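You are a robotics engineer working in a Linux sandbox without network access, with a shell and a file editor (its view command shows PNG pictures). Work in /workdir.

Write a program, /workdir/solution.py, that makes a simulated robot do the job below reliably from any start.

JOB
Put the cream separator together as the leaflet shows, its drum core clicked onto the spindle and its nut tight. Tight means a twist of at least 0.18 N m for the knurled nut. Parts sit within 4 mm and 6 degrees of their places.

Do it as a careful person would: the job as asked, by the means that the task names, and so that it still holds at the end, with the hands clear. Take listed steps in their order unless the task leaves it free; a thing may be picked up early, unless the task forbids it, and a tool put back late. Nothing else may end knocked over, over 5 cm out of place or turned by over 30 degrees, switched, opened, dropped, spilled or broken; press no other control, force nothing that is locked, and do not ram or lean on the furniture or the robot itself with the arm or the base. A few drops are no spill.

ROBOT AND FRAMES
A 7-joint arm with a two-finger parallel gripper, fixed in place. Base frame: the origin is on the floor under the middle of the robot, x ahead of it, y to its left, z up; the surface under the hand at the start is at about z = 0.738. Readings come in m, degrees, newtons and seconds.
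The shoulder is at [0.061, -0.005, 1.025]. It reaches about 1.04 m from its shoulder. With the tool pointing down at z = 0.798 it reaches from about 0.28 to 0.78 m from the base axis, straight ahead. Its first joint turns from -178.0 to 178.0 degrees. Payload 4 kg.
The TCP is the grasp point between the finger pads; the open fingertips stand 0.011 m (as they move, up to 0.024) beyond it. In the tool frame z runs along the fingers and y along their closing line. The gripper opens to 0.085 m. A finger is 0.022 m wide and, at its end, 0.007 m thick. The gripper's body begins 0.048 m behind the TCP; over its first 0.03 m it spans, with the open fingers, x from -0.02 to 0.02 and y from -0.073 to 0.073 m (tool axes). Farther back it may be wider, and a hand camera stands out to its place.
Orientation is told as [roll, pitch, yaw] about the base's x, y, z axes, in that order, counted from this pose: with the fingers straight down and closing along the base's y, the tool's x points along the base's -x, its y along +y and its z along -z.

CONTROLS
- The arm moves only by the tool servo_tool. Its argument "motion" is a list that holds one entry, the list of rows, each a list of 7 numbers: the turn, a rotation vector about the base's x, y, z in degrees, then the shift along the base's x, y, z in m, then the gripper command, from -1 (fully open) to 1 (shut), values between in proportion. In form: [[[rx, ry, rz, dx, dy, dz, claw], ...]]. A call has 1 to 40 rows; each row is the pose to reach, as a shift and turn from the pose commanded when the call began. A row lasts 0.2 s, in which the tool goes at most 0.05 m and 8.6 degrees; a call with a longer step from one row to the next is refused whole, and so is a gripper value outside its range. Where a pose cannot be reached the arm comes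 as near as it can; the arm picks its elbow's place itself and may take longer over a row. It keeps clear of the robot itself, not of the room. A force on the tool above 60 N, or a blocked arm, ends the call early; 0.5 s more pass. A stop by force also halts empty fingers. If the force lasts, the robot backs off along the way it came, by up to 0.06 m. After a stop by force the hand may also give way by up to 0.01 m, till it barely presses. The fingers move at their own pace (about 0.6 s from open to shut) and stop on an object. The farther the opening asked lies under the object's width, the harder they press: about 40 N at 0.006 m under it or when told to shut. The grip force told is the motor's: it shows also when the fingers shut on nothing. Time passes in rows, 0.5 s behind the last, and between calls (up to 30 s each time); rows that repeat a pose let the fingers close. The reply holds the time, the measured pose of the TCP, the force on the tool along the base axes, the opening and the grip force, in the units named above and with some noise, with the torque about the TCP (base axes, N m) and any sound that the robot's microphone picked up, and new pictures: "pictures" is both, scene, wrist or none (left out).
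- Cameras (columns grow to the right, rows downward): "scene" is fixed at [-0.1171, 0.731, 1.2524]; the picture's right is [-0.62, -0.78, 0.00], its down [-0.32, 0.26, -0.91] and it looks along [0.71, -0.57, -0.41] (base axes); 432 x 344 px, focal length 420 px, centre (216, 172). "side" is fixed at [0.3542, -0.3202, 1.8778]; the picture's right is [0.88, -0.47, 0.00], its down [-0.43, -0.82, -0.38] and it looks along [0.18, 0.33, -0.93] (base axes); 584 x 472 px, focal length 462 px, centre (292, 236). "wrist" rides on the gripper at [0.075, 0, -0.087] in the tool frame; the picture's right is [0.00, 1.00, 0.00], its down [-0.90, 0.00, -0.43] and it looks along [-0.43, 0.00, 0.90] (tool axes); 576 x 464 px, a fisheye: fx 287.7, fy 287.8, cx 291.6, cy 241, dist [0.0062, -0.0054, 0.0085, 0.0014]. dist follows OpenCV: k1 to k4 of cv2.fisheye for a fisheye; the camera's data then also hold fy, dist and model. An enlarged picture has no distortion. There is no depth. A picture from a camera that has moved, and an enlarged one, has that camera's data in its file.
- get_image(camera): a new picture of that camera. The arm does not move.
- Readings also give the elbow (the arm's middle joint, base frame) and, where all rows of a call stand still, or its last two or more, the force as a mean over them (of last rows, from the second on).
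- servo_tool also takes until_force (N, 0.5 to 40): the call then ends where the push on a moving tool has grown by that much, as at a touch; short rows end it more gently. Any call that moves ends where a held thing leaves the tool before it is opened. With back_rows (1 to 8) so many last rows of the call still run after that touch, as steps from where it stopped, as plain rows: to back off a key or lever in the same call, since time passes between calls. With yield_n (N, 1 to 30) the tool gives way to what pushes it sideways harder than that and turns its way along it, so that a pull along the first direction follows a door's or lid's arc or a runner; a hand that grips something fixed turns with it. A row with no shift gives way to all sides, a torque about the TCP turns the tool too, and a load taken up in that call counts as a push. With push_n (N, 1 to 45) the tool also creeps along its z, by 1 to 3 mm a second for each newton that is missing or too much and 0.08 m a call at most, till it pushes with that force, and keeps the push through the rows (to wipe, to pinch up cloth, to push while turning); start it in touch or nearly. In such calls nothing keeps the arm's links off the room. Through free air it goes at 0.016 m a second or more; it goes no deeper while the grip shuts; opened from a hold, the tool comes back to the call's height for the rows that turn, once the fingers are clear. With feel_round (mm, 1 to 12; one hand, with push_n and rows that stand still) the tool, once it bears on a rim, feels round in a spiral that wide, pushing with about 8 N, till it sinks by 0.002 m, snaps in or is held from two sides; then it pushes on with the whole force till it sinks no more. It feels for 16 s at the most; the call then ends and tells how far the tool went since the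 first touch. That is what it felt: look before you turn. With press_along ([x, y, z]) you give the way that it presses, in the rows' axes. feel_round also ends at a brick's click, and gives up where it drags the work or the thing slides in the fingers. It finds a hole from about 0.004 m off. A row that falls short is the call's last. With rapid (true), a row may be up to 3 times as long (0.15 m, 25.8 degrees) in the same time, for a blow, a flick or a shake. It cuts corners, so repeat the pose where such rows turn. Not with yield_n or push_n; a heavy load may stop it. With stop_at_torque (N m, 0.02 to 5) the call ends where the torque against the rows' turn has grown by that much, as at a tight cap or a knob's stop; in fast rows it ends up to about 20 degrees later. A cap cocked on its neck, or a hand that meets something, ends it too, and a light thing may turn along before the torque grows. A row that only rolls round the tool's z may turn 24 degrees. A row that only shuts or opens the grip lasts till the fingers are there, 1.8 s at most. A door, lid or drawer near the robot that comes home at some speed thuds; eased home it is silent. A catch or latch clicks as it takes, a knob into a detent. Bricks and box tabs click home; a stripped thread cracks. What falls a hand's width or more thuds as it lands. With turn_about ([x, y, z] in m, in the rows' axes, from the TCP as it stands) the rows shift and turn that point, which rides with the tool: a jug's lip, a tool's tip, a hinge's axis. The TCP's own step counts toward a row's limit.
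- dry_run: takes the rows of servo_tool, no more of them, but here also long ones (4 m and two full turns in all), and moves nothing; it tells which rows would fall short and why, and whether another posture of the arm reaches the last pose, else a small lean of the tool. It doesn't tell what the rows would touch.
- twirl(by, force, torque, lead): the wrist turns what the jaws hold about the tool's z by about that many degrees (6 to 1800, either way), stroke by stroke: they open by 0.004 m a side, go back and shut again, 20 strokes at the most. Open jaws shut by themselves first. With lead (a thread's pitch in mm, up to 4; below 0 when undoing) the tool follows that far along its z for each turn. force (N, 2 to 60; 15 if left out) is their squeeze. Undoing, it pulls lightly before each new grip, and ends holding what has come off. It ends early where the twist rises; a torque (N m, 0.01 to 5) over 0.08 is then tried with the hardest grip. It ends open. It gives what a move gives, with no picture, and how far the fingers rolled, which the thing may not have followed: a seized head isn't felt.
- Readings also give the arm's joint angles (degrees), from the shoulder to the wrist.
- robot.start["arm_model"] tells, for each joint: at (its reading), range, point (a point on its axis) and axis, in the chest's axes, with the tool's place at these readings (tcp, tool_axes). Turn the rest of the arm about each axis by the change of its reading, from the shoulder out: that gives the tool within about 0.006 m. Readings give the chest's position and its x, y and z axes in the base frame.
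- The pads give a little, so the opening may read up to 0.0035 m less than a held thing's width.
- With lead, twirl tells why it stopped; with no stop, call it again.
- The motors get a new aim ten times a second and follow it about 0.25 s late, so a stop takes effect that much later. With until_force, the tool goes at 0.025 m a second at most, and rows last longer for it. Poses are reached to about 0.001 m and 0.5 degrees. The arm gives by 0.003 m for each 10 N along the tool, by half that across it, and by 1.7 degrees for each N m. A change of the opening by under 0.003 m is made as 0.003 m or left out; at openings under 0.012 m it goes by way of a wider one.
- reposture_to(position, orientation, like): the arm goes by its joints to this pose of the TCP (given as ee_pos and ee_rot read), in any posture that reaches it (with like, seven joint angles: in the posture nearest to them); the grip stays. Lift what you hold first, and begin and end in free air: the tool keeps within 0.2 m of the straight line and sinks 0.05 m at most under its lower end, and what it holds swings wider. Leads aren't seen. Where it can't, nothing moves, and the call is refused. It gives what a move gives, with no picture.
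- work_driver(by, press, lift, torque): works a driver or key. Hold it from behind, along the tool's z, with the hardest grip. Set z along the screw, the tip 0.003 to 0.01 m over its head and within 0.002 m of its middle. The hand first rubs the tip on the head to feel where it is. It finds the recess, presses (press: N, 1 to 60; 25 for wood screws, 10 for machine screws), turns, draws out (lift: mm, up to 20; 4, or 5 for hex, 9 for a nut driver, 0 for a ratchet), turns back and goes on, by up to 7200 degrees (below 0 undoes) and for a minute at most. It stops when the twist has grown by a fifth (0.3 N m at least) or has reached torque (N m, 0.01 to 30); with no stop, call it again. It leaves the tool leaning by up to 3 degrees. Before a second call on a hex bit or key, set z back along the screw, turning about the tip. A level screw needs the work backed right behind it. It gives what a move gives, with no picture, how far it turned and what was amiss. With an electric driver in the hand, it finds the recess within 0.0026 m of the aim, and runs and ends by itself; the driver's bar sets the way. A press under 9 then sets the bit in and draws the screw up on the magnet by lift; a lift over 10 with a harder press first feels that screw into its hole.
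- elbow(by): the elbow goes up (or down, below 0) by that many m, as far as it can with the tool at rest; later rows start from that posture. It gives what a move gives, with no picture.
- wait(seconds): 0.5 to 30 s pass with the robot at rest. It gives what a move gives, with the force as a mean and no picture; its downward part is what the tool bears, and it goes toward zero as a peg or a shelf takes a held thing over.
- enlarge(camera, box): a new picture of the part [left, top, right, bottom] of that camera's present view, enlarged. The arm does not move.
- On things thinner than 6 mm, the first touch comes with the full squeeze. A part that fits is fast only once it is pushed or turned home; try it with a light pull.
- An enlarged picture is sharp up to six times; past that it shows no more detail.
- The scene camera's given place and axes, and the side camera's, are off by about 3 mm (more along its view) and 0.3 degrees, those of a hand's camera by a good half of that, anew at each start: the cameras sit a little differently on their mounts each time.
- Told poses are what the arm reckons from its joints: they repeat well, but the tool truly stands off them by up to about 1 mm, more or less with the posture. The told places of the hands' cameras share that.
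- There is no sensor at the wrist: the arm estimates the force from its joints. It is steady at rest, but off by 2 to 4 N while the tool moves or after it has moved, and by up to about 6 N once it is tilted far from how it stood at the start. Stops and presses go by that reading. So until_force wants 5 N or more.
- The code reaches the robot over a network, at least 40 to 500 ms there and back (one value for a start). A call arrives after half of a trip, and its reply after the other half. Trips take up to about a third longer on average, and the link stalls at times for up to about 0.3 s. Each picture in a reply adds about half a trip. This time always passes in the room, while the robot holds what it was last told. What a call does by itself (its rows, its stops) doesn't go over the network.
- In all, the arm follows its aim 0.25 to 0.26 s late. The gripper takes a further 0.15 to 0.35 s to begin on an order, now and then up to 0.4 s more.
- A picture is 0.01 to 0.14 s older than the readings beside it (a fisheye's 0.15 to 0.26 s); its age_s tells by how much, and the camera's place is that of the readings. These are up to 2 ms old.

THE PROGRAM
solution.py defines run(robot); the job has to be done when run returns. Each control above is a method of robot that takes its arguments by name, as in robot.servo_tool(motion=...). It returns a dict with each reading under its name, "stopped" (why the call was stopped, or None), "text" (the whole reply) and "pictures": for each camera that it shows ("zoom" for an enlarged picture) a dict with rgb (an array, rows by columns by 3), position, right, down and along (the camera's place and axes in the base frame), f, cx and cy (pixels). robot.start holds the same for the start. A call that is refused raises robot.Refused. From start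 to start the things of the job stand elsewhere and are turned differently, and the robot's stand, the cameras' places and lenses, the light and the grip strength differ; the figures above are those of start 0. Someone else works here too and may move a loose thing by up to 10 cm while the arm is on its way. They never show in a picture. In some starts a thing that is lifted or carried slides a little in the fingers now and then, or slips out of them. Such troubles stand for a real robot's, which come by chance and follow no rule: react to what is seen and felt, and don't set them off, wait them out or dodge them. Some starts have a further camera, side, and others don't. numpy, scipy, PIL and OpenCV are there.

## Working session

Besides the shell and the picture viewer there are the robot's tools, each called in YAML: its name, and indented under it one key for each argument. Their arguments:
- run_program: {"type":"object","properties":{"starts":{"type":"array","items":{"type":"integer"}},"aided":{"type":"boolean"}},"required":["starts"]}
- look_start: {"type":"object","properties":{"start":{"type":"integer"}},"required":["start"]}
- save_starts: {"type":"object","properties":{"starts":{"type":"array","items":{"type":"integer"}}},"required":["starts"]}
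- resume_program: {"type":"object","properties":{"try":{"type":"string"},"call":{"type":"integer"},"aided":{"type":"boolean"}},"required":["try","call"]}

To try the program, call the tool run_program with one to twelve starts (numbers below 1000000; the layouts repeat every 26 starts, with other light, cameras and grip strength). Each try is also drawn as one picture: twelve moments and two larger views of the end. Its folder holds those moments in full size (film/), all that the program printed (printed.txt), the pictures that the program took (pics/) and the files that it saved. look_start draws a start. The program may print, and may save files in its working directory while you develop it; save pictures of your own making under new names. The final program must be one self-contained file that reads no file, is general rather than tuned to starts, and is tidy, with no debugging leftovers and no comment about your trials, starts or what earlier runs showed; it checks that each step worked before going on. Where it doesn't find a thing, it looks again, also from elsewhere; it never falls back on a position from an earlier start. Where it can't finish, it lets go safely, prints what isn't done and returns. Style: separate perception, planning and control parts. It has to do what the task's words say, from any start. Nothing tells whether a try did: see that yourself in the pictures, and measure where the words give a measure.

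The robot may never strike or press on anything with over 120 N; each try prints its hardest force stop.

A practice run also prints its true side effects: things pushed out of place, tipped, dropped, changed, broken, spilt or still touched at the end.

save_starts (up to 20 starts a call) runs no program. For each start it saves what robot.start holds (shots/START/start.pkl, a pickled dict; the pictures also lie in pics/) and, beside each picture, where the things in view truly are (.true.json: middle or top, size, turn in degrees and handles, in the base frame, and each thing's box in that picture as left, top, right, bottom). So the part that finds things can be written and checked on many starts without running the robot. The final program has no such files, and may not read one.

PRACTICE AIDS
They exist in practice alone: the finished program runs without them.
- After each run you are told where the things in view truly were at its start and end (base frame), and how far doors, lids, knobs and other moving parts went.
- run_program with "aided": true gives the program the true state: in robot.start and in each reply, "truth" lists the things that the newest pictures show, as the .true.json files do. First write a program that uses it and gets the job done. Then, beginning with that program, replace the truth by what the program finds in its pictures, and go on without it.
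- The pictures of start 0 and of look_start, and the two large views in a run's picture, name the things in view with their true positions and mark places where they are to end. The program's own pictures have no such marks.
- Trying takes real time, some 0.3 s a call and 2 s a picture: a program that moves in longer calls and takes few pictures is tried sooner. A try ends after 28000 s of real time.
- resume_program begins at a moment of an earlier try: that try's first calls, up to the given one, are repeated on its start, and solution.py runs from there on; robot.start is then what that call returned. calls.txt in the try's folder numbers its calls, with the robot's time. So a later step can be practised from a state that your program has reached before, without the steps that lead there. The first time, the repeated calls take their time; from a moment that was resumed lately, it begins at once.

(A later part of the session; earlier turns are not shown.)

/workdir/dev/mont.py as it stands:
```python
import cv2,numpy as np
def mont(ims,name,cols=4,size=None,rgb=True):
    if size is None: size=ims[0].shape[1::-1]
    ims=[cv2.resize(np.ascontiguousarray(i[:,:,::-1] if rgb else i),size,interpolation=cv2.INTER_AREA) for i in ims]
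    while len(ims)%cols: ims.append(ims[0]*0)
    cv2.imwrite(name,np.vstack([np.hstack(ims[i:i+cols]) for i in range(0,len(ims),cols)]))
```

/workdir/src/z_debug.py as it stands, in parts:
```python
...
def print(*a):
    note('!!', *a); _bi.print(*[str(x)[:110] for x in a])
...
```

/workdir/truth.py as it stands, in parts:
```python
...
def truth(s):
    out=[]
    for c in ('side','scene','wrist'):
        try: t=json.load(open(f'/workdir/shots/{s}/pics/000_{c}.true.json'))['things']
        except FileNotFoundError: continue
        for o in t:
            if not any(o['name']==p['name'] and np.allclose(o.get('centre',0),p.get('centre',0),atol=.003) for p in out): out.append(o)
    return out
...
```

```bash
cd /workdir && cat src/g_control.py src/h_job.py src/z_debug.py
```

```text
# ----------------------------------------------------------------------------------------------
# Control
# ----------------------------------------------------------------------------------------------

TOLD_ZERO = np.diag([-1.0, 1.0, -1.0])
ROW_TIME, MOST_ROWS = 0.2, 40


class Setback(Exception):
    """A step didn't work out, and may be tried again."""


class Arm:
    """The arm and its gripper, with the newest readings.

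    aim is the pose that the arm was last told to hold. After a stop it isn't known, so it is
    reckoned anew from the readings at the ends of the next moves through free air.
    """

    def __init__(self, robot):
        self.robot = robot
        self.heard = []
        self.claw = -1.0
        self.take(robot.start)

    def take(self, reply, aim=None):
        axes = Rotation.from_euler("xyz", reply["ee_rot"], degrees=True).as_matrix() @ TOLD_ZERO
        self.pose = Pose(reply["ee_pos"], axes)
        self.force = np.array(reply["contact_force"], float)
        self.opening = reply["gripper_width"]
        if reply.get("heard"):
            self.heard.append(str(reply["heard"]))
        if aim is None or reply["stopped"]:
            self.aim, self.readings = self.pose, 0
        else:
            self.aim = aim
        return reply

    def follow(self, poses, **options):
        """Runs through the poses, one to a row. Tells why it stopped early, if it did."""
        for first in range(0, len(poses), MOST_ROWS):
            stretch = poses[first:first + MOST_ROWS]
            rows = [[*np.degrees(step[3:]), *step[:3], self.claw]
                    for step in map(self.aim.step_to, stretch)]
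            reply = self.robot.servo_tool(motion=[np.array(rows).tolist()], **options)
            if self.take(reply, stretch[-1])["stopped"]:
                return reply["stopped"]
        return None

    def move(self, *stations, speed=0.18, rest=0):
        """Goes through free air by way of the stations, easing off and in."""
        way = [self.aim]
        for end in stations:
            way += between(way[-1], end, np.linspace(0, 1, 2 + 20 // len(stations))[1:])
        efforts = np.cumsum([0] + [
            max(np.linalg.norm(b.p - a.p) / (speed * ROW_TIME),
                Rotation.from_matrix(b.R @ a.R.T).magnitude() / np.radians(7.5), 1e-6)
            for a, b in zip(way, way[1:])])
        steps = np.r_[0.3, 0.7, np.ones(int(efforts[-1])), 0.7, 0.3] if efforts[-1] > 0.5 else [1]
        marks = np.cumsum(steps) / np.sum(steps) * efforts[-1]
        columns = np.transpose([arm_coordinates(pose) for pose in way])
        rows = np.transpose([np.interp(marks, efforts, column) for column in columns])
        stopped = self.follow([*map(hand_at, rows)] + [stations[-1]] * rest)
        if stopped or np.linalg.norm(self.aim.p - self.pose.p) > 0.02:
            self.aim, self.readings = self.pose, 0
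            raise Setback(stopped or "the arm fell short")
        self.readings += 1
        share = max(1 / self.readings, 0.15)
        self.aim = self.aim.nudged(share * self.aim.step_to(self.pose), self.aim.p)

    def feel_to(self, hand, force=8, step=3 * MM):
        """Goes straight to that pose, unless it meets that force. Tells how far short it ends."""
        count = int(np.linalg.norm(hand.p - self.aim.p) / step) + 2
        places = np.linspace(self.aim.p, hand.p, count)
        self.follow([Pose(place, hand.R) for place in places[1:]], until_force=force)
        return (hand.p - self.pose.p) @ unit(hand.p - places[0])

    def ask_opening(self, opening):
        """Sets the opening that the fingers take during the next move."""
        self.claw = float(np.clip(1 - 2 * opening / FULL_OPENING, -1, 1))

    def grip(self, opening):
        self.ask_opening(opening)
        self.follow([self.aim])

    def screw(self, degrees, torque, lead):
        """Turns what is between the fingers. Tells whether the twist rose to that torque."""
        reply = self.take(self.robot.twirl(by=degrees, force=20, torque=torque, lead=lead))
        self.ask_opening(self.opening)
        return "torque asked for" in (reply["stopped"] or "")

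    def unwind(self, hands):
        """Goes to the first of the poses that it can, with the elbow up and the wrist in the middle
        of its range."""
        for hand in hands:
            angles = Rotation.from_matrix(hand.R @ TOLD_ZERO).as_euler("xyz", degrees=True)
            with contextlib.suppress(self.robot.Refused):
                return self.take(self.robot.reposture_to(
                    position=hand.p.tolist(), orientation=angles.tolist(),
                    like=[bearing(hand.p), 10, 0, 90, 0, 60, 0]))
        raise Setback("the arm finds no way into a working posture")


class Eye:
    """Takes pictures with the hand camera."""

    def __init__(self, arm):
        self.arm = arm
        self.mount = Pose()
        self.lens = Lens(arm.robot.start["pictures"]["wrist"])

    def wide(self):
        picture = self.arm.robot.get_image(camera="wrist")["pictures"]["wrist"]
        return View(picture, self.arm.opening, self.mount)

    def close(self, points, margin=8):
        """An enlarged picture that holds the points."""
        pixels = self.lens((self.arm.pose * CAMERA * self.mount).local(points))
        low, high = (np.clip(corner, 0, self.lens.size)
                     for corner in (pixels.min(0) - margin, pixels.max(0) + margin))
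        half = np.maximum((high - low) / 2, 48)
        middle = np.clip((low + high) / 2, half, self.lens.size - half)
        box = np.r_[middle - half, middle + half].astype(int).tolist()
        picture = self.arm.robot.enlarge(camera="wrist", box=box)["pictures"]["zoom"]
        return View(picture, self.arm.opening, self.mount)


# ----------------------------------------------------------------------------------------------
# Job
# ----------------------------------------------------------------------------------------------

# The leaflet: each part, its foot's height in mm over the housing's, its turn from the label.
LEAFLET = [(CORE, 79, 0), (DISC, 86.5, 0), (DISC, 98.5, 0), (DISC, 110.5, 0), (HOOD, 86.5, 0),
           (NUT, 155.7, 0), (MILK_SPOUT, 89.5, -90), (CREAM_SPOUT, 115.5, 90), (CHAMBER, 141.5, 0),
           (FLOAT, 178, 0), (HOPPER, 207.5, 0), (STOPPER, 213.5, 90)]
UNFASTENED = {CORE: 2 * MM, NUT: 5 * MM}  # how far over its seat a part rests until it is fastened
NUT_TORQUE, NUT_LEAD = 0.3, 1.5
ATTEMPTS = 7
SEEN = 0.5  # the match above which a close look has found a part


def misfit(thing, seat):
    """How far a thing is off its seat: under 1 if it sits well."""
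    off = seat.pose.local(thing.pose.p)
    yaw = wrap(thing.pose.yaw - seat.pose.yaw, seat.shape.period) if seat.shape.period else 0
    return max(np.hypot(*off[:2]) / (3 * MM), abs(off[2]) / (2.2 * MM), thing.pose.tilt / 4,
               abs(yaw) / 3)


class Job:
    """Builds the separator part by part."""

    def __init__(self, robot):
        self.arm = Arm(robot)
        self.eye = Eye(self.arm)
        self.bench = None
        self.seats = []        # the seats that are still empty, in the leaflet's order
        self.load = None       # the shape and grip of the part in the hand
        self.rounds = 0        # how often the table was searched

    # Looking

    def scan(self, stations, height):
        """Wide views from these radii and bearings."""
        views = []
        for radius, toward in stations:
            self.arm.move(Pose(polar(radius, toward, height), hand_axes(toward, 25)), rest=1)
            views.append(self.eye.wide())
        return views

    def find_housing(self):
        bearings, views = (40, 10, 65, -20, -45, 90, -70), []
        self.arm.unwind(Pose(polar(radius, toward, TOLD_TABLE + height), hand_axes(toward, 25))
                        for radius, height in ((0.36, 0.3), (0.44, 0.26), (0.44, 0.38))
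                        for toward in bearings)
        for toward in bearings:
            views += self.scan([(0.36, toward)], TOLD_TABLE + 0.3)
            housing = spot_housing(views, TOLD_TABLE) if len(views) > 1 else None
            if housing and housing.match > 0.4:
                return housing
        raise Setback("the motor housing is nowhere to be seen")

    def set_up(self):
        """Finds the housing and its label, and learns how the camera sits on the hand."""
        housing = self.find_housing()
        toward, rim = bearing(housing.pose.p), housing.pose(HOUSING.height * Z)
        self.arm.move(viewpoint(housing.middle, 0.36, toward, 35, 35), rest=1)
        label = self.eye.close(housing.points)
        pads = self.eye.close(self.arm.pose(OPEN_PADS.points), 20)
        views = []
        for distance, twist, lean, slant in ((0.26, -80, 35, 25), (0.18, -80, 5, 0),
                                             (0.17, 0, 25, 10), (0.18, 80, 5, 0),
                                             (0.26, 80, 35, 25)):
            hand = viewpoint(rim, distance, toward + twist, lean, slant)
            if in_reach(hand):
                self.arm.move(hand, rest=1)
                views.append(self.eye.close(housing.points[HOUSING.points[:, 2] > 0.07]))
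        self.eye.mount, housing = calibrate(housing, views, pads)
        label.camera = label.told * self.eye.mount
        faced = face_housing(label, housing)
        if housing.match < 0.5 or faced.match < 0.3:
            raise Setback("the motor housing and its label can't be made out")
        self.bench = Bench(faced)
        self.seats = [Thing(shape, faced.pose * Pose(height * MM * Z, turn(Z, yaw)))
                      for shape, height, yaw in LEAFLET]

    def search_table(self):
        """Finds the loose things afresh, from other places each time."""
        bench, toward = self.bench, bearing(self.bench.housing.pose.p)
        shift, spread = ((0, 1), (0.04, 0.85), (-0.03, 1.2))[self.rounds % 3]
        self.rounds += 1
        stations = [(radius + shift, toward + aside * spread) for radius, aside in (
            (0.36, 4), (0.36, -18), (0.36, -42), (0.62, -42), (0.62, -20), (0.62, 2), (0.62, 22),
            (0.36, 28))]
        height = max(bench.table + 0.31, bench.stack[-1].top + 0.06)
        self.arm.ask_opening(FULL_OPENING)
        if bench.top.any():
            self.go(Pose(polar(*stations[0], height), hand_axes(stations[0][1], 25)))
        chart = Chart(self.scan(stations, height))
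        wanted = [seat.shape for seat in self.seats] + [STAND]
        bench.loose = take_stock(chart, bench.table, wanted, bench.stack)
        bench.widen_top(chart.table_top(bench.table, bench.loose + [bench.housing]))

    def inspect(self, expected):
        """Looks at a part from two sides. Tells how it stands, or None if it isn't there."""
        top, views = expected.pose(expected.shape.height * Z), []
        self.arm.ask_opening(FULL_OPENING)
        for twist in (-50, 50):
            self.go(viewpoint(top, 0.19 + expected.shape.size / 2, bearing(top) + twist, 35, 22))
            views.append(self.eye.close(expected.points, 20))
        thing = fit_freely(expected, views, self.bench.stack)
        return thing if thing.match > SEEN else None

    def look_at_load(self):
        """Sees how the part sits in the hand, and notes that grip."""
        shape, grip = self.load
        guess = Thing(shape, self.arm.pose * grip.hand.inverse())
        thing = fit_in_hand(guess, self.arm.pose, self.eye.close(guess.points, 25))
        if not self.holding() or thing.match < SEEN:
            raise Setback(f"the {shape.name} isn't in the hand as it was taken")
        self.load = shape, replace(grip, hand=thing.pose.inverse() * self.arm.pose)
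        return thing

    # Handling

    def holding(self):
        return self.load is not None and self.arm.opening > 1.2 * MM

    def go(self, hand):
        """Takes the hand and its load to that pose, over whatever is in the way."""
        opening = self.load[1].opening if self.load else FULL_OPENING
        skin = [hand_skin(opening)[0][::3], hand_skin(0.0)[0][::9]]
        if self.load:
            skin.append(self.load[1].hand.local(self.load[0].points))
        self.arm.move(*self.bench.route(self.arm.aim, hand, np.vstack(skin)), rest=1)

    def pick(self, thing, plan):
        arm, bench, grip = self.arm, self.bench, plan.grip
        arm.ask_opening(grip.opening)
        self.go(hover(thing, grip).shifted(plan.aside))
        seen = fit_again(thing, self.eye.close(thing.points, 15), bench.others(thing))
        if seen.match < SEEN:
            raise Setback(f"the {thing.shape.name} isn't where it was")
        hand, over = seen.pose * grip.hand, hover(seen, grip)
        arm.move(over, over.shifted(-0.014 * Z), speed=0.06)
        if arm.feel_to(hand) > 3 * MM:
            raise Setback(f"the fingers met something on their way to the {thing.shape.name}")
        arm.grip(0)
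        if abs(arm.opening - grip.width) > 3.5 * MM or arm.opening < 1.2 * MM:
            arm.grip(grip.opening)
            raise Setback(f"the fingers didn't close on the {thing.shape.name}")
        bench.loose.remove(thing)
        self.load = thing.shape, grip
        lift = bench.rise_over(seen) if bench.on_stack(seen) else LOW_LIFT
        arm.move(hand.shifted(lift * Z), hand.shifted(lift * Z + plan.aside),
                 hand.shifted((lift + 0.01) * Z + plan.aside), speed=0.04)

    def put(self, goal):
        """Lets the load down onto the goal, lets go of it and draws the hand up."""
        arm, rise = self.arm, self.bench.rise_over(goal)
        self.go((goal.pose * self.load[1].hand).shifted(rise * Z))
        for aside in np.vstack([np.zeros((2, 3)), 1.3 * MM * spokes(4)]):
            self.look_at_load()
            hand = (goal.pose * self.load[1].hand).shifted(aside)
            if not in_reach(hand, 0):
                raise Setback(f"the {goal.shape.name} has turned too far in the hand")
            arm.move(hand.shifted((rise - 0.008) * Z), hand.shifted((rise - 0.017) * Z), speed=0.04)
            if arm.feel_to(hand.shifted(-2 * MM * Z)) > 3.7 * MM:
                if self.look_at_load().pose.p[2] > goal.pose.p[2] + 2 * MM:
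                    arm.move(arm.aim.shifted((hand.p[2] + rise - arm.aim.p[2]) * Z), speed=0.04)
                    continue
            self.let_go()
            arm.move(arm.aim.shifted((max(rise, 0.05) + 0.005) * Z), speed=0.06)
            return
        raise Setback(f"the {goal.shape.name} doesn't go down into its place")

    def let_go(self):
        self.arm.grip(self.load[1].opening)
        self.load = None

    def carry(self, thing, plan):
        if plan is None:
            raise Setback(f"there is no way to take the {thing.shape.name}")
        self.pick(thing, plan)
        self.put(plan.goal)
        if not self.bench.on_stack(plan.goal):
            self.bench.loose.insert(0, plan.goal)

    def recover(self):
        """Gets the hand empty and up, and forgets where the loose things were."""
        arm = self.arm
        arm.move(arm.aim.shifted(0.03 * Z), speed=0.04)
        if self.holding():
            shape, grip = self.load
            held = Thing(shape, arm.pose * grip.hand.inverse())
            for place in self.bench.free_places(held, self.seats):
                _, turned = self.bench.landing(place, grip)
                if turned:
                    self.go((turned.pose * grip.hand).shifted(0.04 * Z))
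                    arm.feel_to((turned.pose * grip.hand).shifted(-0.005 * Z))
                    break
            self.let_go()
            arm.move(arm.aim.shifted(0.05 * Z), speed=0.06)
        self.load = None

    # Fastening

    def upright_hand(self, point):
        return Pose(point, hand_axes(bearing(point)))

    def click_core(self, core):
        """Presses on the core's post with shut fingers, harder and harder, until it clicks."""
        arm = self.arm
        touch = self.upright_hand(core.pose((CORE.height + fingertip(0)) * Z))
        arm.ask_opening(0)
        self.go(touch.shifted(0.025 * Z))
        arm.move(touch.shifted(0.004 * Z), speed=0.06)
        for depth in np.arange(6, 55, 6) * MM:
            if self.clicked() or arm.force[2] > 49:
                break
            arm.follow([touch.shifted((left - depth) * Z) for left in (4 * MM, 2 * MM, 0)])
        arm.move(touch.shifted(0.03 * Z), speed=0.06)
        if not self.clicked():
            raise Setback("the drum core didn't click")

    def clicked(self):
        return any("snap" in sound or "click" in sound for sound in self.arm.heard)

    def tighten_nut(self, nut):
        arm, hold = self.arm, HOLDS[NUT][0]
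        hand = self.upright_hand(nut.pose.p + (hold.floor * MM + fingertip(hold.width * MM)) * Z)
        arm.ask_opening((hold.width + 2 * hold.play) * MM)
        self.go(hand.shifted(0.035 * Z))
        arm.move(hand.shifted(0.015 * Z), speed=0.06)
        if arm.feel_to(hand) > 3 * MM:
            raise Setback("the fingers met something on their way to the nut")
        tight = any(arm.screw(1800, NUT_TORQUE, NUT_LEAD) for _ in range(3))
        arm.move(arm.aim.shifted(0.04 * Z), speed=0.06)
        if not tight:
            raise Setback("the nut doesn't get tight")

    # Steps

    def find(self, shape):
        if all(thing.shape is not shape for thing in self.bench.loose):
            self.search_table()
        for thing in self.bench.loose:
            if thing.shape is shape:
                return thing
        raise Setback(f"the {shape.name} is nowhere to be seen")

    def make_room(self):
        """Moves away each part that the stack would shut in by the time that it is due."""
        for index, seat in list(enumerate(self.seats))[1:]:
            thing = self.find(seat.shape)
            if level_distance(thing.middle, seat.pose.p) < 0.25:
                later = self.bench.after(self.seats[:index]).transfer(thing, seat)
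                if later is None or later.cost > 8:
                    plan = self.bench.stopover(thing, self.seats)
                    if plan and (later is None or plan.cost < later.cost - 3):
                        self.carry(thing, plan)

    def bring(self, rest):
        """Brings a part onto the stack, by way of the table if one grip won't do."""
        thing = self.find(rest.shape)
        plan = self.bench.transfer(thing, rest)
        if plan is None:
            self.carry(thing, self.bench.stopover(thing, self.seats))
            thing = self.find(rest.shape)
            plan = self.bench.transfer(thing, rest)
        self.arm.heard.clear()
        self.carry(thing, plan)

    def fit_part(self, seat, again):
        """One attempt at a step of the leaflet; again tells that an earlier one went wrong."""
        rest = Thing(seat.shape, seat.pose.shifted(UNFASTENED.get(seat.shape, 0) * Z))
        thing = self.inspect(rest) if again else None
        if again:
            self.search_table()
        if thing is None or min(misfit(thing, rest), misfit(thing, seat)) > 1:
            if thing:
                self.bench.loose.insert(0, thing)
            elif seat.shape in (MILK_SPOUT, HOPPER):
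                self.make_room()
            self.bring(rest)
            thing = self.inspect(rest)
        if thing and seat.shape in UNFASTENED and misfit(thing, rest) < 2.5:
            (self.click_core if seat.shape is CORE else self.tighten_nut)(thing)
            thing = self.inspect(seat)
        if thing is None or misfit(thing, seat) > 1:
            raise Setback(f"the {seat.shape.name} doesn't sit as it should")
        self.bench.stack.append(self.seats.pop(0))

    def persist(self, step):
        for attempt in range(ATTEMPTS):
            try:
                return step(attempt > 0)
            except (Setback, self.arm.robot.Refused) as trouble:
                print(f"Setback: {trouble}.")
                self.recover()
        raise Setback("too many setbacks")

    def build(self):
        self.persist(lambda again: self.set_up())
        while self.seats:
            self.persist(functools.partial(self.fit_part, self.seats[0]))


def run(robot):
    job = Job(robot)
    try:
        job.build()
    except (Setback, robot.Refused) as trouble:
        left = [seat.shape for seat in job.seats] or [shape for shape, _, _ in LEAFLET]
        print(f"Not done ({trouble}):", ", ".join(shape.name for shape in left))
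    else:
        print("The cream separator is put together.")


import pickle as _pk, time as _tm, builtins as _bi
LOG = []
def note(*a):
    open('notes.txt', 'a').write(' '.join('[' + ' '.join('%.1f' % v for v in x) + ']' if isinstance(x, np.ndarray) else ('%.2f' % x if isinstance(x, float) else str(x)) for x in a) + '\n')
def print(*a):
    note('!!', *a); _bi.print(*[str(x)[:110] for x in a])
_view_init = View.__init__
def _vi(self, picture, opening, mount):
    _view_init(self, picture, opening, mount)
    self.index = len(LOG)
    LOG.append(dict(picture, w=opening, mount=(mount.p, mount.R), fits=[]))
View.__init__ = _vi
def mark(view, thing, label=''):
    LOG[view.index]['fits'].append((label, thing.shape.name, thing.pose.p, thing.pose.R, thing.match))
def rv(R): return Rotation.from_matrix(R).as_rotvec(degrees=True)
def _wrap(owner, name, after):
    f = owner[name] if isinstance(owner, dict) else getattr(owner, name)
    def g(*a, **k):
        t0 = _tm.process_time(); r = f(*a, **k); _S['dt'] = _tm.process_time() - t0; after(r, *a, **k); return r
    owner.__setitem__(name, g) if isinstance(owner, dict) else setattr(owner, name, g)
_S = {}
def _take(r, s, reply, aim=None):
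    _S['reply'] = reply
    if 'joint angles' in reply and aim is None: note('  joints', np.array(reply['joint angles']))
    if 'fingers rolled' in reply: note('  twirl t', reply['t'], reply['fingers rolled'], reply['strokes'], s.pose.p * 1e3, reply['stopped'], reply.get('heard', ''))
_wrap(Arm, 'take', _take)
_wrap(Arm, 'follow', lambda r, s, poses, **o: note('    t', _S['reply']['t'], 'n', len(poses), 'feel' if o else '', 'p', s.pose.p * 1e3, 'err', (s.pose.p - poses[-1].p) * 1e3, 'F', s.force, 'w %.1f' % (s.opening * 1e3), (r or '')[:75], 'HEARD ' + str(_S['reply']['heard']) if _S['reply'].get('heard') else ''))
def _co(h):
    c = arm_coordinates(h); return 'r%.2f tw%.0f lean%.0f' % (c[0], c[3], np.degrees(np.linalg.norm(c[4:])))
_wrap(Bench, 'transfer', lambda r, s, t, g: note('plan', t.shape.name, 'stack' if s.on_stack(g) else 'table', 'n', len(s.stack), *(['None'] if r is None else [_co(t.pose * r.grip.hand), '->', _co(r.goal.pose * r.grip.hand), 'aside', r.aside * 1e3, 'cost', float(r.cost)]), 'cpu', _S['dt']))
_G = globals()
_wrap(_G, 'fit_again', lambda r, t, v, o: (mark(v, r, 'pick'), note('  seen', v.index, (r.pose.p - t.pose.p) * 1e3, wrap(r.pose.yaw - t.pose.yaw), 'm', r.match)))
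_wrap(_G, 'fit_in_hand', lambda r, g, h, v: (mark(v, r, 'held'), note('  held', v.index, (r.pose(g.pose.local(h(.016 * Z))) - h(.016 * Z)) @ h.R * 1e3, rv(r.pose.R @ g.pose.R.T) @ h.R, 'm', r.match)))
_wrap(_G, 'fit_freely', lambda r, g, V, o: ([mark(v, r, 'insp') for v in V], note('  insp', g.shape.name, V[0].index, (r.pose.p - g.pose.p) * 1e3, 'tilt', r.pose.tilt, 'yaw', wrap(r.pose.yaw - g.pose.yaw), 'm', r.match, 'cpu', _S['dt'])))
_wrap(_G, 'take_stock', lambda r, c, *a: note('stock', c.views[0].index, *['%s %.0f,%.0f %.2f' % (t.shape.name.split()[-1], *t.pose.p[:2] * 1e3, t.match) for t in r], 'cpu', _S['dt']))
_wrap(_G, 'spot_housing', lambda r, *a: r and note('spot housing', r.pose.p * 1e3, r.match))
_wrap(_G, 'face_housing', lambda r, v, h: (mark(v, r, 'label'), note('housing', r.pose.p * 1e3, r.pose.yaw, r.match, h.match)))
_run = run
def run(robot):
    try: _run(robot)
    finally:
        note('end cpu', _tm.process_time(), 'pictures', len(LOG))
        _pk.dump(LOG, open('log.pkl', 'wb'))
```

```bash
cd /workdir && ls runs | tail -20; for s in 0 3 9; do echo == $s; grep -n "plan red stopper" runs/012_start$s/notes.txt | tail -3; done; awk '/insp milk hopper/{f=1} f' runs/012_start0/notes.txt | head -60; cat dev/ed.py dev/lib.py dev/show.py truth.py
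```

```text
004_start0
005_start0
006_start0
007_start0
008_start0
008_start9
009_start0
009_start12
009_start13
009_start18
009_start3
009_start9
010_start0
011_start0
011_start18
011_start3
012_start0
012_start18
012_start3
012_start9
== 0
387:plan red stopper stack n 12 r0.46 tw-37 lean10 -> r0.60 tw5 lean10 aside [0.0 0.0 0.0] cost 0.93 cpu 0.13
415:plan red stopper stack n 12 r0.46 tw9 lean10 -> r0.60 tw5 lean10 aside [0.0 0.0 0.0] cost 0.84 cpu 0.12
433:plan red stopper stack n 12 r0.46 tw-37 lean10 -> r0.60 tw5 lean10 aside [0.0 0.0 0.0] cost 0.93 cpu 0.12
== 3
350:plan red stopper stack n 12 r0.48 tw11 lean20 -> r0.62 tw22 lean20 aside [0.0 0.0 0.0] cost 1.71 cpu 0.13
368:plan red stopper stack n 12 r0.49 tw45 lean20 -> r0.62 tw22 lean20 aside [0.0 0.0 0.0] cost 1.84 cpu 0.16
386:plan red stopper stack n 12 r0.49 tw86 lean20 -> r0.62 tw22 lean20 aside [0.0 0.0 0.0] cost 2.22 cpu 0.14
== 9
  insp milk hopper 65 [-0.1 0.0 -0.9] tilt 0.24 yaw 0.06 m 0.82 cpu 0.14
plan red stopper stack n 12 r0.48 tw-62 lean10 -> r0.60 tw5 lean10 aside [0.0 0.0 0.0] cost 1.10 cpu 0.11
    t 635.90 n 23  p [527.7 -123.4 880.4] err [-0.2 -0.2 -0.2] F [0.7 0.9 0.6] w 44.9  
  seen 67 [0.9 0.1 0.0] 0.01 m 0.82
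    t 637.80 n 5  p [529.0 -123.3 866.6] err [0.1 -0.2 -0.0] F [1.2 0.9 1.9] w 44.9  
    t 640.20 n 9 feel p [529.0 -123.5 841.0] err [0.1 -0.4 0.1] F [-0.2 1.4 1.0] w 44.9  
    t 642.00 n 1  p [529.0 -123.4 841.2] err [0.1 -0.3 0.3] F [-0.1 1.3 1.2] w 32.0  
    t 643.80 n 6  p [528.8 -122.7 863.2] err [-0.1 0.4 0.3] F [1.0 1.1 -0.1] w 32.0  
    t 648.60 n 20  p [654.1 88.5 1147.8] err [0.0 -0.2 -0.6] F [0.0 0.0 0.2] w 32.0  
  held 68 [-1.2 0.2 1.3] [0.6 -0.6 0.1] m 0.84
    t 650.50 n 5  p [654.8 89.2 1133.4] err [-0.0 -0.1 0.5] F [0.7 0.8 0.2] w 32.0  
    t 656.40 n 27 feel p [653.8 89.3 1066.6] err [-1.0 0.0 12.7] F [1.4 0.8 1.3] w 32.0 stopped in row 26: the force on the tool changed by as much as was asked; t 
  held 69 [1.6 0.0 -1.5] [0.0 -0.2 -0.0] m 0.90
    t 660.10 n 14  p [654.6 89.2 1149.7] err [0.8 -0.1 -0.2] F [0.8 0.1 -3.1] w 32.0  
  held 70 [0.0 -0.1 -0.4] [-0.0 -0.0 -0.0] m 0.90
    t 662.10 n 6  p [653.7 88.9 1130.6] err [0.1 0.0 -0.2] F [1.1 0.1 -2.3] w 32.0  
    t 667.90 n 27 feel p [653.7 88.8 1066.5] err [0.1 -0.1 14.7] F [1.8 0.5 0.6] w 32.0 stopped in row 25: the force on the tool changed by as much as was asked; t 
  held 71 [-1.0 -0.0 -0.3] [-0.0 0.8 -0.0] m 0.87
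    t 671.50 n 14  p [653.1 88.9 1148.1] err [-0.6 0.1 0.3] F [0.9 1.1 -2.2] w 32.0  
  held 72 [0.7 -0.1 1.0] [-0.0 -0.8 -0.0] m 0.90
    t 673.60 n 6  p [655.2 89.0 1131.0] err [0.2 0.2 -0.5] F [1.0 0.9 -0.4] w 32.0  
    t 679.50 n 27 feel p [655.2 88.6 1066.6] err [0.2 -0.2 14.1] F [0.5 1.8 -0.9] w 32.0 stopped in row 26: the force on the tool changed by as much as was asked; t 
  held 73 [0.3 0.0 -0.4] [-0.0 0.0 -0.0] m 0.90
    t 683.20 n 14  p [655.7 89.0 1148.2] err [0.5 0.4 -0.3] F [0.4 0.9 -2.4] w 32.0  
  held 74 [-0.4 -0.0 -0.2] [-0.1 -0.0 -0.0] m 0.90
    t 685.30 n 6  p [653.9 90.2 1131.4] err [0.0 0.1 0.4] F [0.8 0.8 0.4] w 32.0  
    t 691.20 n 27 feel p [653.7 90.0 1066.5] err [-0.2 -0.1 14.5] F [0.1 1.0 0.3] w 32.0 stopped in row 26: the force on the tool changed by as much as was asked; t 
  held 75 [0.3 0.2 -0.3] [-0.0 0.0 -0.0] m 0.90
    t 694.90 n 14  p [653.3 89.7 1148.1] err [-0.4 -0.3 0.1] F [0.7 -0.2 -3.0] w 32.0  
  held 76 [0.0 0.1 0.1] [0.0 -0.0 0.0] m 0.90
    t 697.00 n 6  p [652.8 89.0 1130.7] err [0.6 0.1 -0.1] F [1.5 0.8 -1.7] w 32.0  
    t 702.70 n 27 feel p [652.1 89.2 1066.4] err [-0.1 0.3 14.6] F [1.0 0.7 0.1] w 32.0 stopped in row 26: the force on the tool changed by as much as was asked; t 
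  held 77 [-0.4 -0.2 0.2] [0.0 -0.0 0.0] m 0.90
    t 706.40 n 14  p [652.6 88.5 1147.6] err [0.5 -0.7 -0.2] F [0.6 0.6 -2.5] w 32.0  
  held 78 [0.2 -0.1 -0.1] [-0.0 0.1 -0.0] m 0.90
    t 708.50 n 6  p [653.6 88.0 1131.4] err [-0.2 0.6 0.5] F [-0.4 0.1 -0.9] w 32.0  
    t 714.40 n 27 feel p [653.4 87.8 1066.4] err [-0.4 0.4 14.5] F [1.0 1.0 -1.2] w 32.0 stopped in row 26: the force on the tool changed by as much as was asked; t 
  held 79 [0.2 0.5 0.1] [0.0 0.0 0.0] m 0.89
    t 718.10 n 14  p [653.4 87.0 1147.4] err [0.0 -0.8 -0.5] F [1.1 0.8 -2.7] w 32.0  
!! Setback: the red stopper doesn't go down into its place.
    t 720.20 n 7  p [653.6 87.1 1177.2] err [0.2 0.1 -0.2] F [-0.2 1.0 -3.7] w 32.0  
    t 724.40 n 17  p [506.7 -94.3 880.8] err [-0.4 0.4 0.3] F [-0.2 1.7 -1.3] w 32.0  
    t 727.20 n 16 feel p [508.2 -94.6 859.8] err [1.1 0.1 24.3] F [-0.3 0.3 0.3] w 32.0 stopped in row 11: the force on the tool changed by as much as was asked; t 
    t 728.50 n 1  p [507.4 -93.9 859.5] err [-0.8 0.7 -0.3] F [0.2 0.3 -0.3] w 44.9  
    t 730.70 n 8  p [507.2 -94.3 909.8] err [-1.0 0.3 0.0] F [0.5 0.9 -1.3] w 44.9  
    t 734.50 n 15  p [587.5 149.8 1133.2] err [-0.2 -0.2 -0.5] F [-0.6 1.2 -0.2] w 84.8  
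    t 739.30 n 19  p [608.5 10.8 1133.3] err [0.0 -0.3 -0.4] F [1.7 0.0 0.5] w 84.8  
  insp red stopper 80 [-2.0 -0.5 -10.5] tilt 3.57 yaw -0.64 m 0.12 cpu 0.42
    t 743.00 n 11  p [451.5 83.2 1083.3] err [0.1 0.6 0.1] F [0.6 0.3 -0.5] w 84.8  
    t 744.00 n 2  p [451.6 83.1 1083.0] err [0.2 0.5 -0.2] F [0.7 0.3 -0.5] w 84.8  
    t 746.40 n 8  p [457.4 -47.9 1083.1] err [0.2 -0.6 -0.1] F [0.9 2.2 0.3] w 84.8  
    t 748.90 n 8  p [416.0 -182.9 1083.4] err [0.2 -0.1 0.2] F [0.7 2.8 0.1] w 84.8  
    t 752.10 n 12  p [646.7 -301.5 1083.3] err [-0.4 0.0 0.1] F [-0.6 2.0 -0.3] w 84.8  
    t 755.10 n 10  p [712.6 -97.6 1083.4] err [-0.2 -0.2 0.2] F [-1.1 0.4 -2.2] w 84.8  
    t 758.10 n 10  p [709.7 117.0 1083.3] err [0.2 -0.0 0.1] F [0.7 0.7 -0.2] w 84.8  
    t 761.00 n 10  p [646.8 302.3 1083.2] err [-0.1 0.5 0.0] F [1.7 0.0 0.7] w 84.8  
    t 764.20 n 12  p [397.7 213.9 1083.1] err [-0.4 0.1 -0.1] F [2.0 1.0 -0.9] w 84.8  
stock 82 stand 630,-158 0.69 stopper 512,-97 0.33 cpu 4.76
plan red stopper stack n 12 r0.46 tw3 lean10 -> r0.60 tw5 lean10 aside [0.0 0.0 0.0] cost 0.84 cpu 0.11
    t 773.40 n 16  p [509.4 -97.0 880.3] err [-0.2 -0.6 -0.3] F [0.4 1.2 0.3] w 44.9  
import glob
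def sub(old,new,count=1):
    hits=[p for p in glob.glob('/workdir/src/*.py') if old in open(p).read()]
    assert len(hits)==1,(len(hits),old[:60])
    s=open(hits[0]).read(); assert s.count(old)==count,(s.count(old),old[:60]); open(hits[0],'w').write(s.replace(old,new))
def span(start,end,new):
    hits=[p for p in glob.glob('/workdir/src/[a-y]*.py') if start in open(p).read()]
    assert len(hits)==1,(len(hits),start)
    s=open(hits[0]).read(); assert s.count(start)==1,start; a=s.index(start); b=s.index(end,a+1) if end else len(s); open(hits[0],'w').write(s[:a]+new+s[b:])
import glob,pickle,time
for _f in sorted(glob.glob('/workdir/src/[a-y]_*.py')): exec(compile(open(_f).read(),_f,'exec'))
from mont import mont
def mountpose(m): return Pose(np.array(m[:3])*1e-3,Rotation.from_rotvec(np.array(m[3:])*1e-3).as_matrix())
def draw(view,things,others=(),scale=1):
    im=cv2.resize(view.rgb.astype(np.uint8),None,fx=scale,fy=scale,interpolation=cv2.INTER_CUBIC)
    for t in things:
        for tr in lay_over(t,[view],[o for o in others if o is not t]):
            for p,h in zip(tr.pixels,tr.hits()): cv2.circle(im,(int((p[0]+.5)*scale*8-4),int((p[1]+.5)*scale*8-4)),7,(0,255,0) if h else (255,0,255),-1,cv2.LINE_AA,3)
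    return im
from lib import *
import sys
def load(run):
    d=glob.glob(f'/workdir/runs/{run}')[0]; return pickle.load(open(d+'/log.pkl','rb'))
SH={s.name:s for s in list(globals().values()) if isinstance(s,Shape)}
def vw(p): return View(p,p['w'],Pose(*p['mount']))
if __name__=='__main__':
    L=load(sys.argv[1]); ims=[]; sel=sys.argv[2].split(','); size=int(sys.argv[3]) if len(sys.argv)>3 else 320
    for i,p in enumerate(L):
        if str(i) in sel or any(f[0] in sel for f in p['fits']):
            im=draw(vw(p),[Thing(SH[f[1]],Pose(f[2],f[3])) for f in p['fits'][-1:] if len(sys.argv)<5])
            im=cv2.copyMakeBorder(im,0,576-im.shape[0],0,576-im.shape[1],0)
            cv2.putText(im,f"{i} "+' '.join('%s %.2f'%(f[0],f[4]) for f in p['fits'][-1:]),(5,28),0,1,(255,255,0),2); ims.append(im)
    mont(ims,'/workdir/my/t.jpg',min(len(ims),1800//size),(size,size))
import json,numpy as np
def truth(s):
    out=[]
    for c in ('side','scene','wrist'):
        try: t=json.load(open(f'/workdir/shots/{s}/pics/000_{c}.true.json'))['things']
        except FileNotFoundError: continue
        for o in t:
            if not any(o['name']==p['name'] and np.allclose(o.get('centre',0),p.get('centre',0),atol=.003) for p in out): out.append(o)
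    return out
if __name__=='__main__':
    import collections
    D=collections.defaultdict(list)
    for s in range(26):
        T=truth(s)
        for o in T: D[o['name']].append(o)
        print(s,len(T),T[0]['foot_top_z'][0],end=' | ')
    print()
    for n,L in D.items():
        c=np.array([o['centre'] for o in L]); r=np.hypot(c[:,0],c[:,1]); a=np.degrees(np.arctan2(c[:,1],c[:,0]))
        print(n,len(L),'x',c[:,0].min(),c[:,0].max(),'y',c[:,1].min(),c[:,1].max(),'r %.2f %.2f'%(r.min(),r.max()),'a %.0f %.0f'%(a.min(),a.max()),set(tuple(o['size']) for o in L),set(o['tilt'] for o in L))
```

```bash
cd /workdir && grep -v '^    t' runs/012_start18/notes.txt | tail -50; ls my pics | head -80
```

```text
plan red stopper table n 11 None cpu 0.07
plan red stopper table n 11 None cpu 0.07
plan red stopper table n 11 None cpu 0.07
plan red stopper table n 11 None cpu 0.07
plan red stopper table n 11 None cpu 0.07
plan red stopper table n 11 None cpu 0.07
plan red stopper table n 11 None cpu 0.07
plan red stopper table n 11 None cpu 0.07
plan milk hopper stack n 11 r0.57 tw-24 lean14 -> r0.54 tw6 lean14 aside [0.0 0.0 0.0] cost 0.04 cpu 0.31
  seen 104 [-0.3 -0.7 0.0] 0.00 m 0.63
!! Setback: the fingers didn't close on the milk hopper.
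  insp milk hopper 105 [-0.2 0.1 -6.3] tilt 6.82 yaw -0.83 m 0.14 cpu 0.96
stock 107 hopper 197,594 0.51 stand 608,115 0.66 stopper 569,392 0.42 cpu 5.31
plan red stopper stack n 12 None cpu 0.07
plan red stopper table n 11 None cpu 0.07
plan red stopper table n 11 None cpu 0.07
plan red stopper table n 11 None cpu 0.07
plan red stopper table n 11 None cpu 0.07
plan red stopper table n 11 None cpu 0.07
plan red stopper table n 11 None cpu 0.07
plan red stopper table n 11 None cpu 0.07
plan red stopper table n 11 None cpu 0.07
plan milk hopper stack n 11 r0.58 tw21 lean14 -> r0.52 tw3 lean14 aside [0.0 0.0 0.0] cost 0.03 cpu 0.24
  seen 115 [0.6 -0.3 0.0] 0.00 m 0.69
  held 116 [2.5 -0.1 -0.6] [-0.2 -0.1 -0.0] m 0.74
  insp milk hopper 117 [0.7 -0.4 -0.4] tilt 0.18 yaw 0.02 m 0.60 cpu 1.25
plan red stopper stack n 12 None cpu 0.07
plan red stopper table n 12 None cpu 0.07
plan red stopper table n 12 None cpu 0.07
plan red stopper table n 12 None cpu 0.07
plan red stopper table n 12 None cpu 0.07
plan red stopper table n 12 None cpu 0.07
plan red stopper table n 12 None cpu 0.07
plan red stopper table n 12 None cpu 0.07
plan red stopper table n 12 None cpu 0.07
!! Setback: there is no way to take the red stopper.
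  insp red stopper 119 [3.5 1.6 0.5] tilt 11.48 yaw -21.59 m 0.39 cpu 0.48
stock 121 stand 608,115 0.66 stopper 569,392 0.41 cpu 3.91
plan red stopper stack n 12 None cpu 0.07
plan red stopper table n 12 None cpu 0.07
plan red stopper table n 12 None cpu 0.07
plan red stopper table n 12 None cpu 0.07
plan red stopper table n 12 None cpu 0.07
plan red stopper table n 12 None cpu 0.07
plan red stopper table n 12 None cpu 0.07
plan red stopper table n 12 None cpu 0.07
plan red stopper table n 12 None cpu 0.07
!! Setback: there is no way to take the red stopper.
  insp red stopper 129 [1.4 -0.0 -10.9] tilt 9.88 yaw 3.29 m 0.37 cpu 0.48
end cpu 85.50 pictures 139
my:
leaf.png
leaf0.png
m_scene0.jpg
m_scene1.jpg
m_scene2.jpg
m_side0.jpg
m_side1.jpg
m_side2.jpg
m_wrist0.jpg
m_wrist1.jpg
m_wrist2.jpg
parts0.jpg
parts1.jpg
t.jpg
t2.jpg

pics:
```

View /workdir/my/leaf.png

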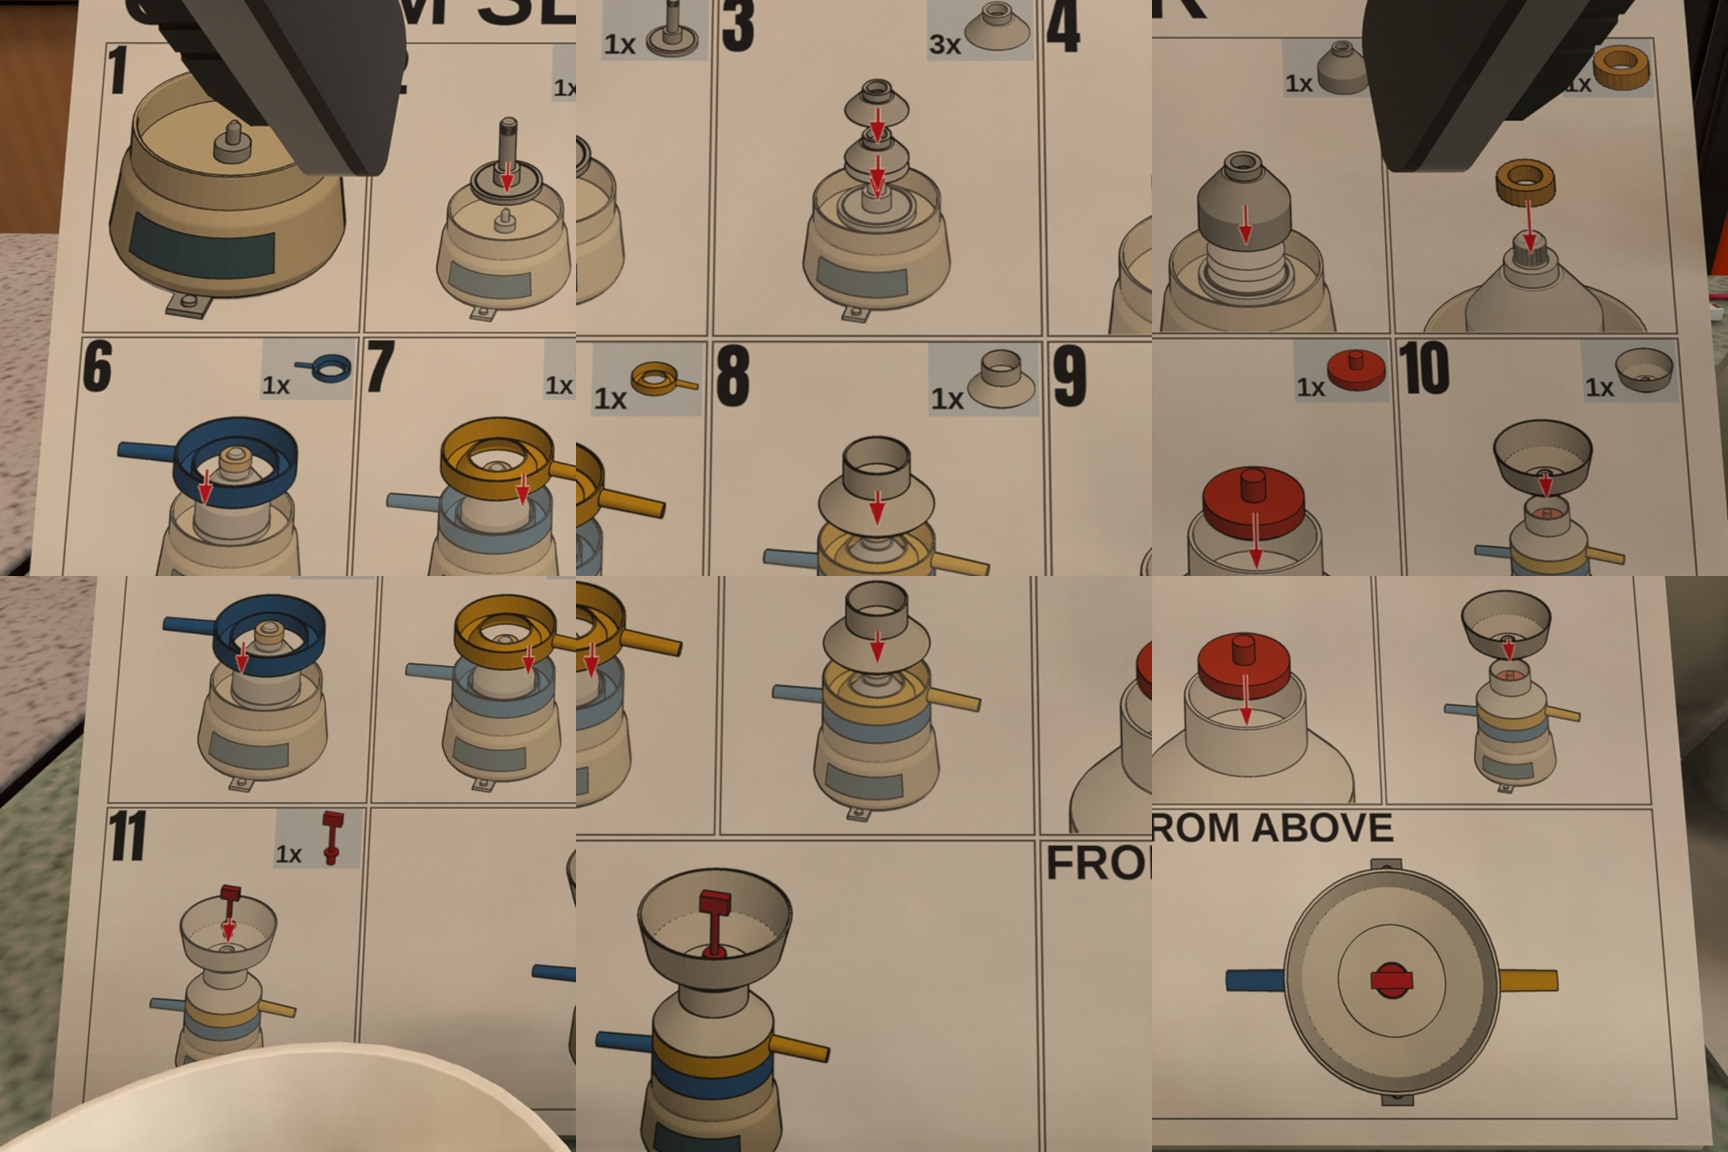

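```bash
cd /workdir && python3 -c "
from truth import truth
for o in truth(0): print({k:v for k,v in o.items() if k not in ('box','foot_top_z')})
"; cat start0/pics/000_side.json | head -40; ls start0/pics; grep -n -B3 -A6 "didn't close on the milk hopper" runs/012_start18/notes.txt
```

```text
{'name': 'cone disc', 'centre': [0.608, -0.084, 0.753], 'size': [0.07, 0.066, 0.03], 'yaw': -152.0, 'tilt': 0}
{'name': 'cone disc', 'centre': [0.514, -0.144, 0.753], 'size': [0.07, 0.066, 0.03], 'yaw': -18.0, 'tilt': 0}
{'name': 'cone disc', 'centre': [0.519, -0.271, 0.753], 'size': [0.07, 0.066, 0.03], 'yaw': 125.0, 'tilt': 0}
{'name': 'drum hood', 'centre': [0.485, 0.109, 0.773], 'size': [0.081, 0.081, 0.069], 'yaw': 96.0, 'tilt': 0}
{'name': 'milk spout', 'centre': [0.436, 0.299, 0.754], 'size': [0.196, 0.133, 0.032], 'yaw': 98.0, 'tilt': 0}
{'name': 'cream spout', 'centre': [0.715, -0.329, 0.754], 'size': [0.196, 0.133, 0.032], 'yaw': 155.0, 'tilt': 0}
{'name': 'float chamber', 'centre': [0.639, 0.265, 0.774], 'size': [0.133, 0.133, 0.072], 'yaw': -76.0, 'tilt': 0}
{'name': 'orange float', 'centre': [0.548, -0.001, 0.751], 'size': [0.058, 0.058, 0.026], 'yaw': -80.0, 'tilt': 0}
{'name': 'milk hopper', 'centre': [0.593, 0.446, 0.777], 'size': [0.172, 0.172, 0.078], 'yaw': -77.0, 'tilt': 0}
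{'name': 'red stopper', 'centre': [0.703, 0.014, 0.787], 'size': [0.032, 0.025, 0.098], 'yaw': -92.0, 'tilt': 0}
{'name': 'drum core', 'centre': [0.733, -0.078, 0.785], 'size': [0.084, 0.08, 0.093], 'yaw': -93.0, 'tilt': 0}
{'name': 'knurled nut', 'centre': [0.557, -0.391, 0.744], 'size': [0.035, 0.033, 0.012], 'yaw': 144.0, 'tilt': 0}
{"position": [0.3542, -0.3202, 1.8778], "right": [0.8833, -0.4688, 0.0], "down": [-0.4342, -0.8181, -0.377], "along": [0.1768, 0.333, -0.9262], "f": 462.2, "cx": 292.0, "cy": 236.0, "age_s": 0.098}000_scene.json
000_scene.png
000_side.json
000_side.png
000_wrist.json
000_wrist.png
259-    t 735.90 n 14 feel p [277.3 515.5 815.6] err [0.3 0.5 -0.6] F [-0.2 -0.2 3.4] w 17.1  
260-    t 737.40 n 1  p [276.5 516.0 818.7] err [-0.5 1.0 2.5] F [0.2 1.3 5.8] w 7.7  
261-    t 738.80 n 1  p [276.9 514.6 815.9] err [-0.1 -0.4 -0.3] F [-0.8 0.8 3.7] w 17.5  
262:!! Setback: the fingers didn't close on the milk hopper.
263-    t 741.10 n 7  p [276.7 515.4 846.1] err [-0.3 0.4 -0.1] F [0.9 1.1 0.9] w 17.5  
264-    t 745.10 n 15  p [384.2 349.8 1134.4] err [0.3 -0.0 0.1] F [-0.7 1.3 2.8] w 85.1  
265-    t 750.40 n 19  p [478.5 229.7 1134.4] err [0.7 0.1 0.1] F [-0.6 -0.2 1.9] w 85.1  
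266-  insp milk hopper 83 [0.2 -0.4 -6.5] tilt 6.65 yaw -0.60 m 0.16 cpu 1.03
267-    t 755.20 n 11  p [327.0 240.8 1053.7] err [-0.6 -0.1 -0.4] F [0.0 0.7 1.9] w 85.1  
268-    t 756.40 n 2  p [327.2 240.9 1053.7] err [-0.4 0.0 -0.4] F [0.1 0.8 1.9] w 85.1  
--
290-    t 796.90 n 14 feel p [270.2 521.0 816.4] err [-0.1 -0.5 0.2] F [0.1 -0.2 3.6] w 16.8  
291-    t 798.20 n 1  p [270.2 521.1 816.7] err [-0.1 -0.4 0.5] F [0.2 -0.1 3.4] w 0.0  
292-    t 799.60 n 1  p [270.2 521.1 816.7] err [-0.1 -0.4 0.5] F [0.0 0.1 3.2] w 16.8  
293:!! Setback: the fingers didn't close on the milk hopper.
294-    t 801.90 n 7  p [270.3 521.2 846.2] err [-0.0 -0.3 0.0] F [0.8 -0.3 1.5] w 16.8  
295-    t 805.90 n 15  p [383.7 349.8 1134.0] err [-0.2 -0.0 -0.3] F [0.5 0.9 3.3] w 84.7  
296-    t 811.20 n 19  p [477.7 229.3 1134.7] err [-0.1 -0.3 0.4] F [-0.4 -0.9 1.1] w 84.7  
297-  insp milk hopper 94 [-0.8 -0.7 -2.0] tilt 7.84 yaw 0.36 m 0.14 cpu 0.99
298-    t 815.90 n 11  p [360.2 264.7 1054.2] err [0.1 0.2 0.1] F [0.9 0.6 2.9] w 84.7  
299-    t 817.20 n 2  p [360.4 264.6 1054.1] err [0.3 0.1 -0.0] F [1.0 0.6 2.8] w 84.7  
--
321-    t 856.30 n 14 feel p [262.2 529.9 816.4] err [0.3 0.1 0.2] F [0.4 1.4 2.7] w 16.4  
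322-    t 857.80 n 1  p [262.4 530.4 818.5] err [0.5 0.6 2.3] F [0.1 1.1 5.8] w 7.3  
323-    t 859.20 n 1  p [262.1 529.7 816.3] err [0.2 -0.1 0.1] F [-1.0 1.2 2.9] w 17.1  
324:!! Setback: the fingers didn't close on the milk hopper.
325-    t 861.50 n 7  p [262.5 529.5 846.6] err [0.6 -0.3 0.4] F [1.1 0.7 1.7] w 17.1  
326-    t 865.70 n 16  p [384.3 349.7 1134.6] err [0.4 -0.1 0.3] F [-0.3 0.7 3.1] w 84.7  
327-    t 871.10 n 19  p [477.5 229.6 1134.2] err [-0.3 0.0 -0.1] F [-0.5 -0.2 2.9] w 84.7  
328-  insp milk hopper 105 [-0.2 0.1 -6.3] tilt 6.82 yaw -0.83 m 0.14 cpu 0.96
329-    t 875.70 n 11  p [301.8 224.0 1054.1] err [-0.3 -0.2 -0.0] F [1.6 0.8 1.7] w 84.7  
330-    t 877.00 n 2  p [302.0 224.1 1054.2] err [-0.1 -0.1 0.1] F [1.7 0.8 1.6] w 84.7  
```

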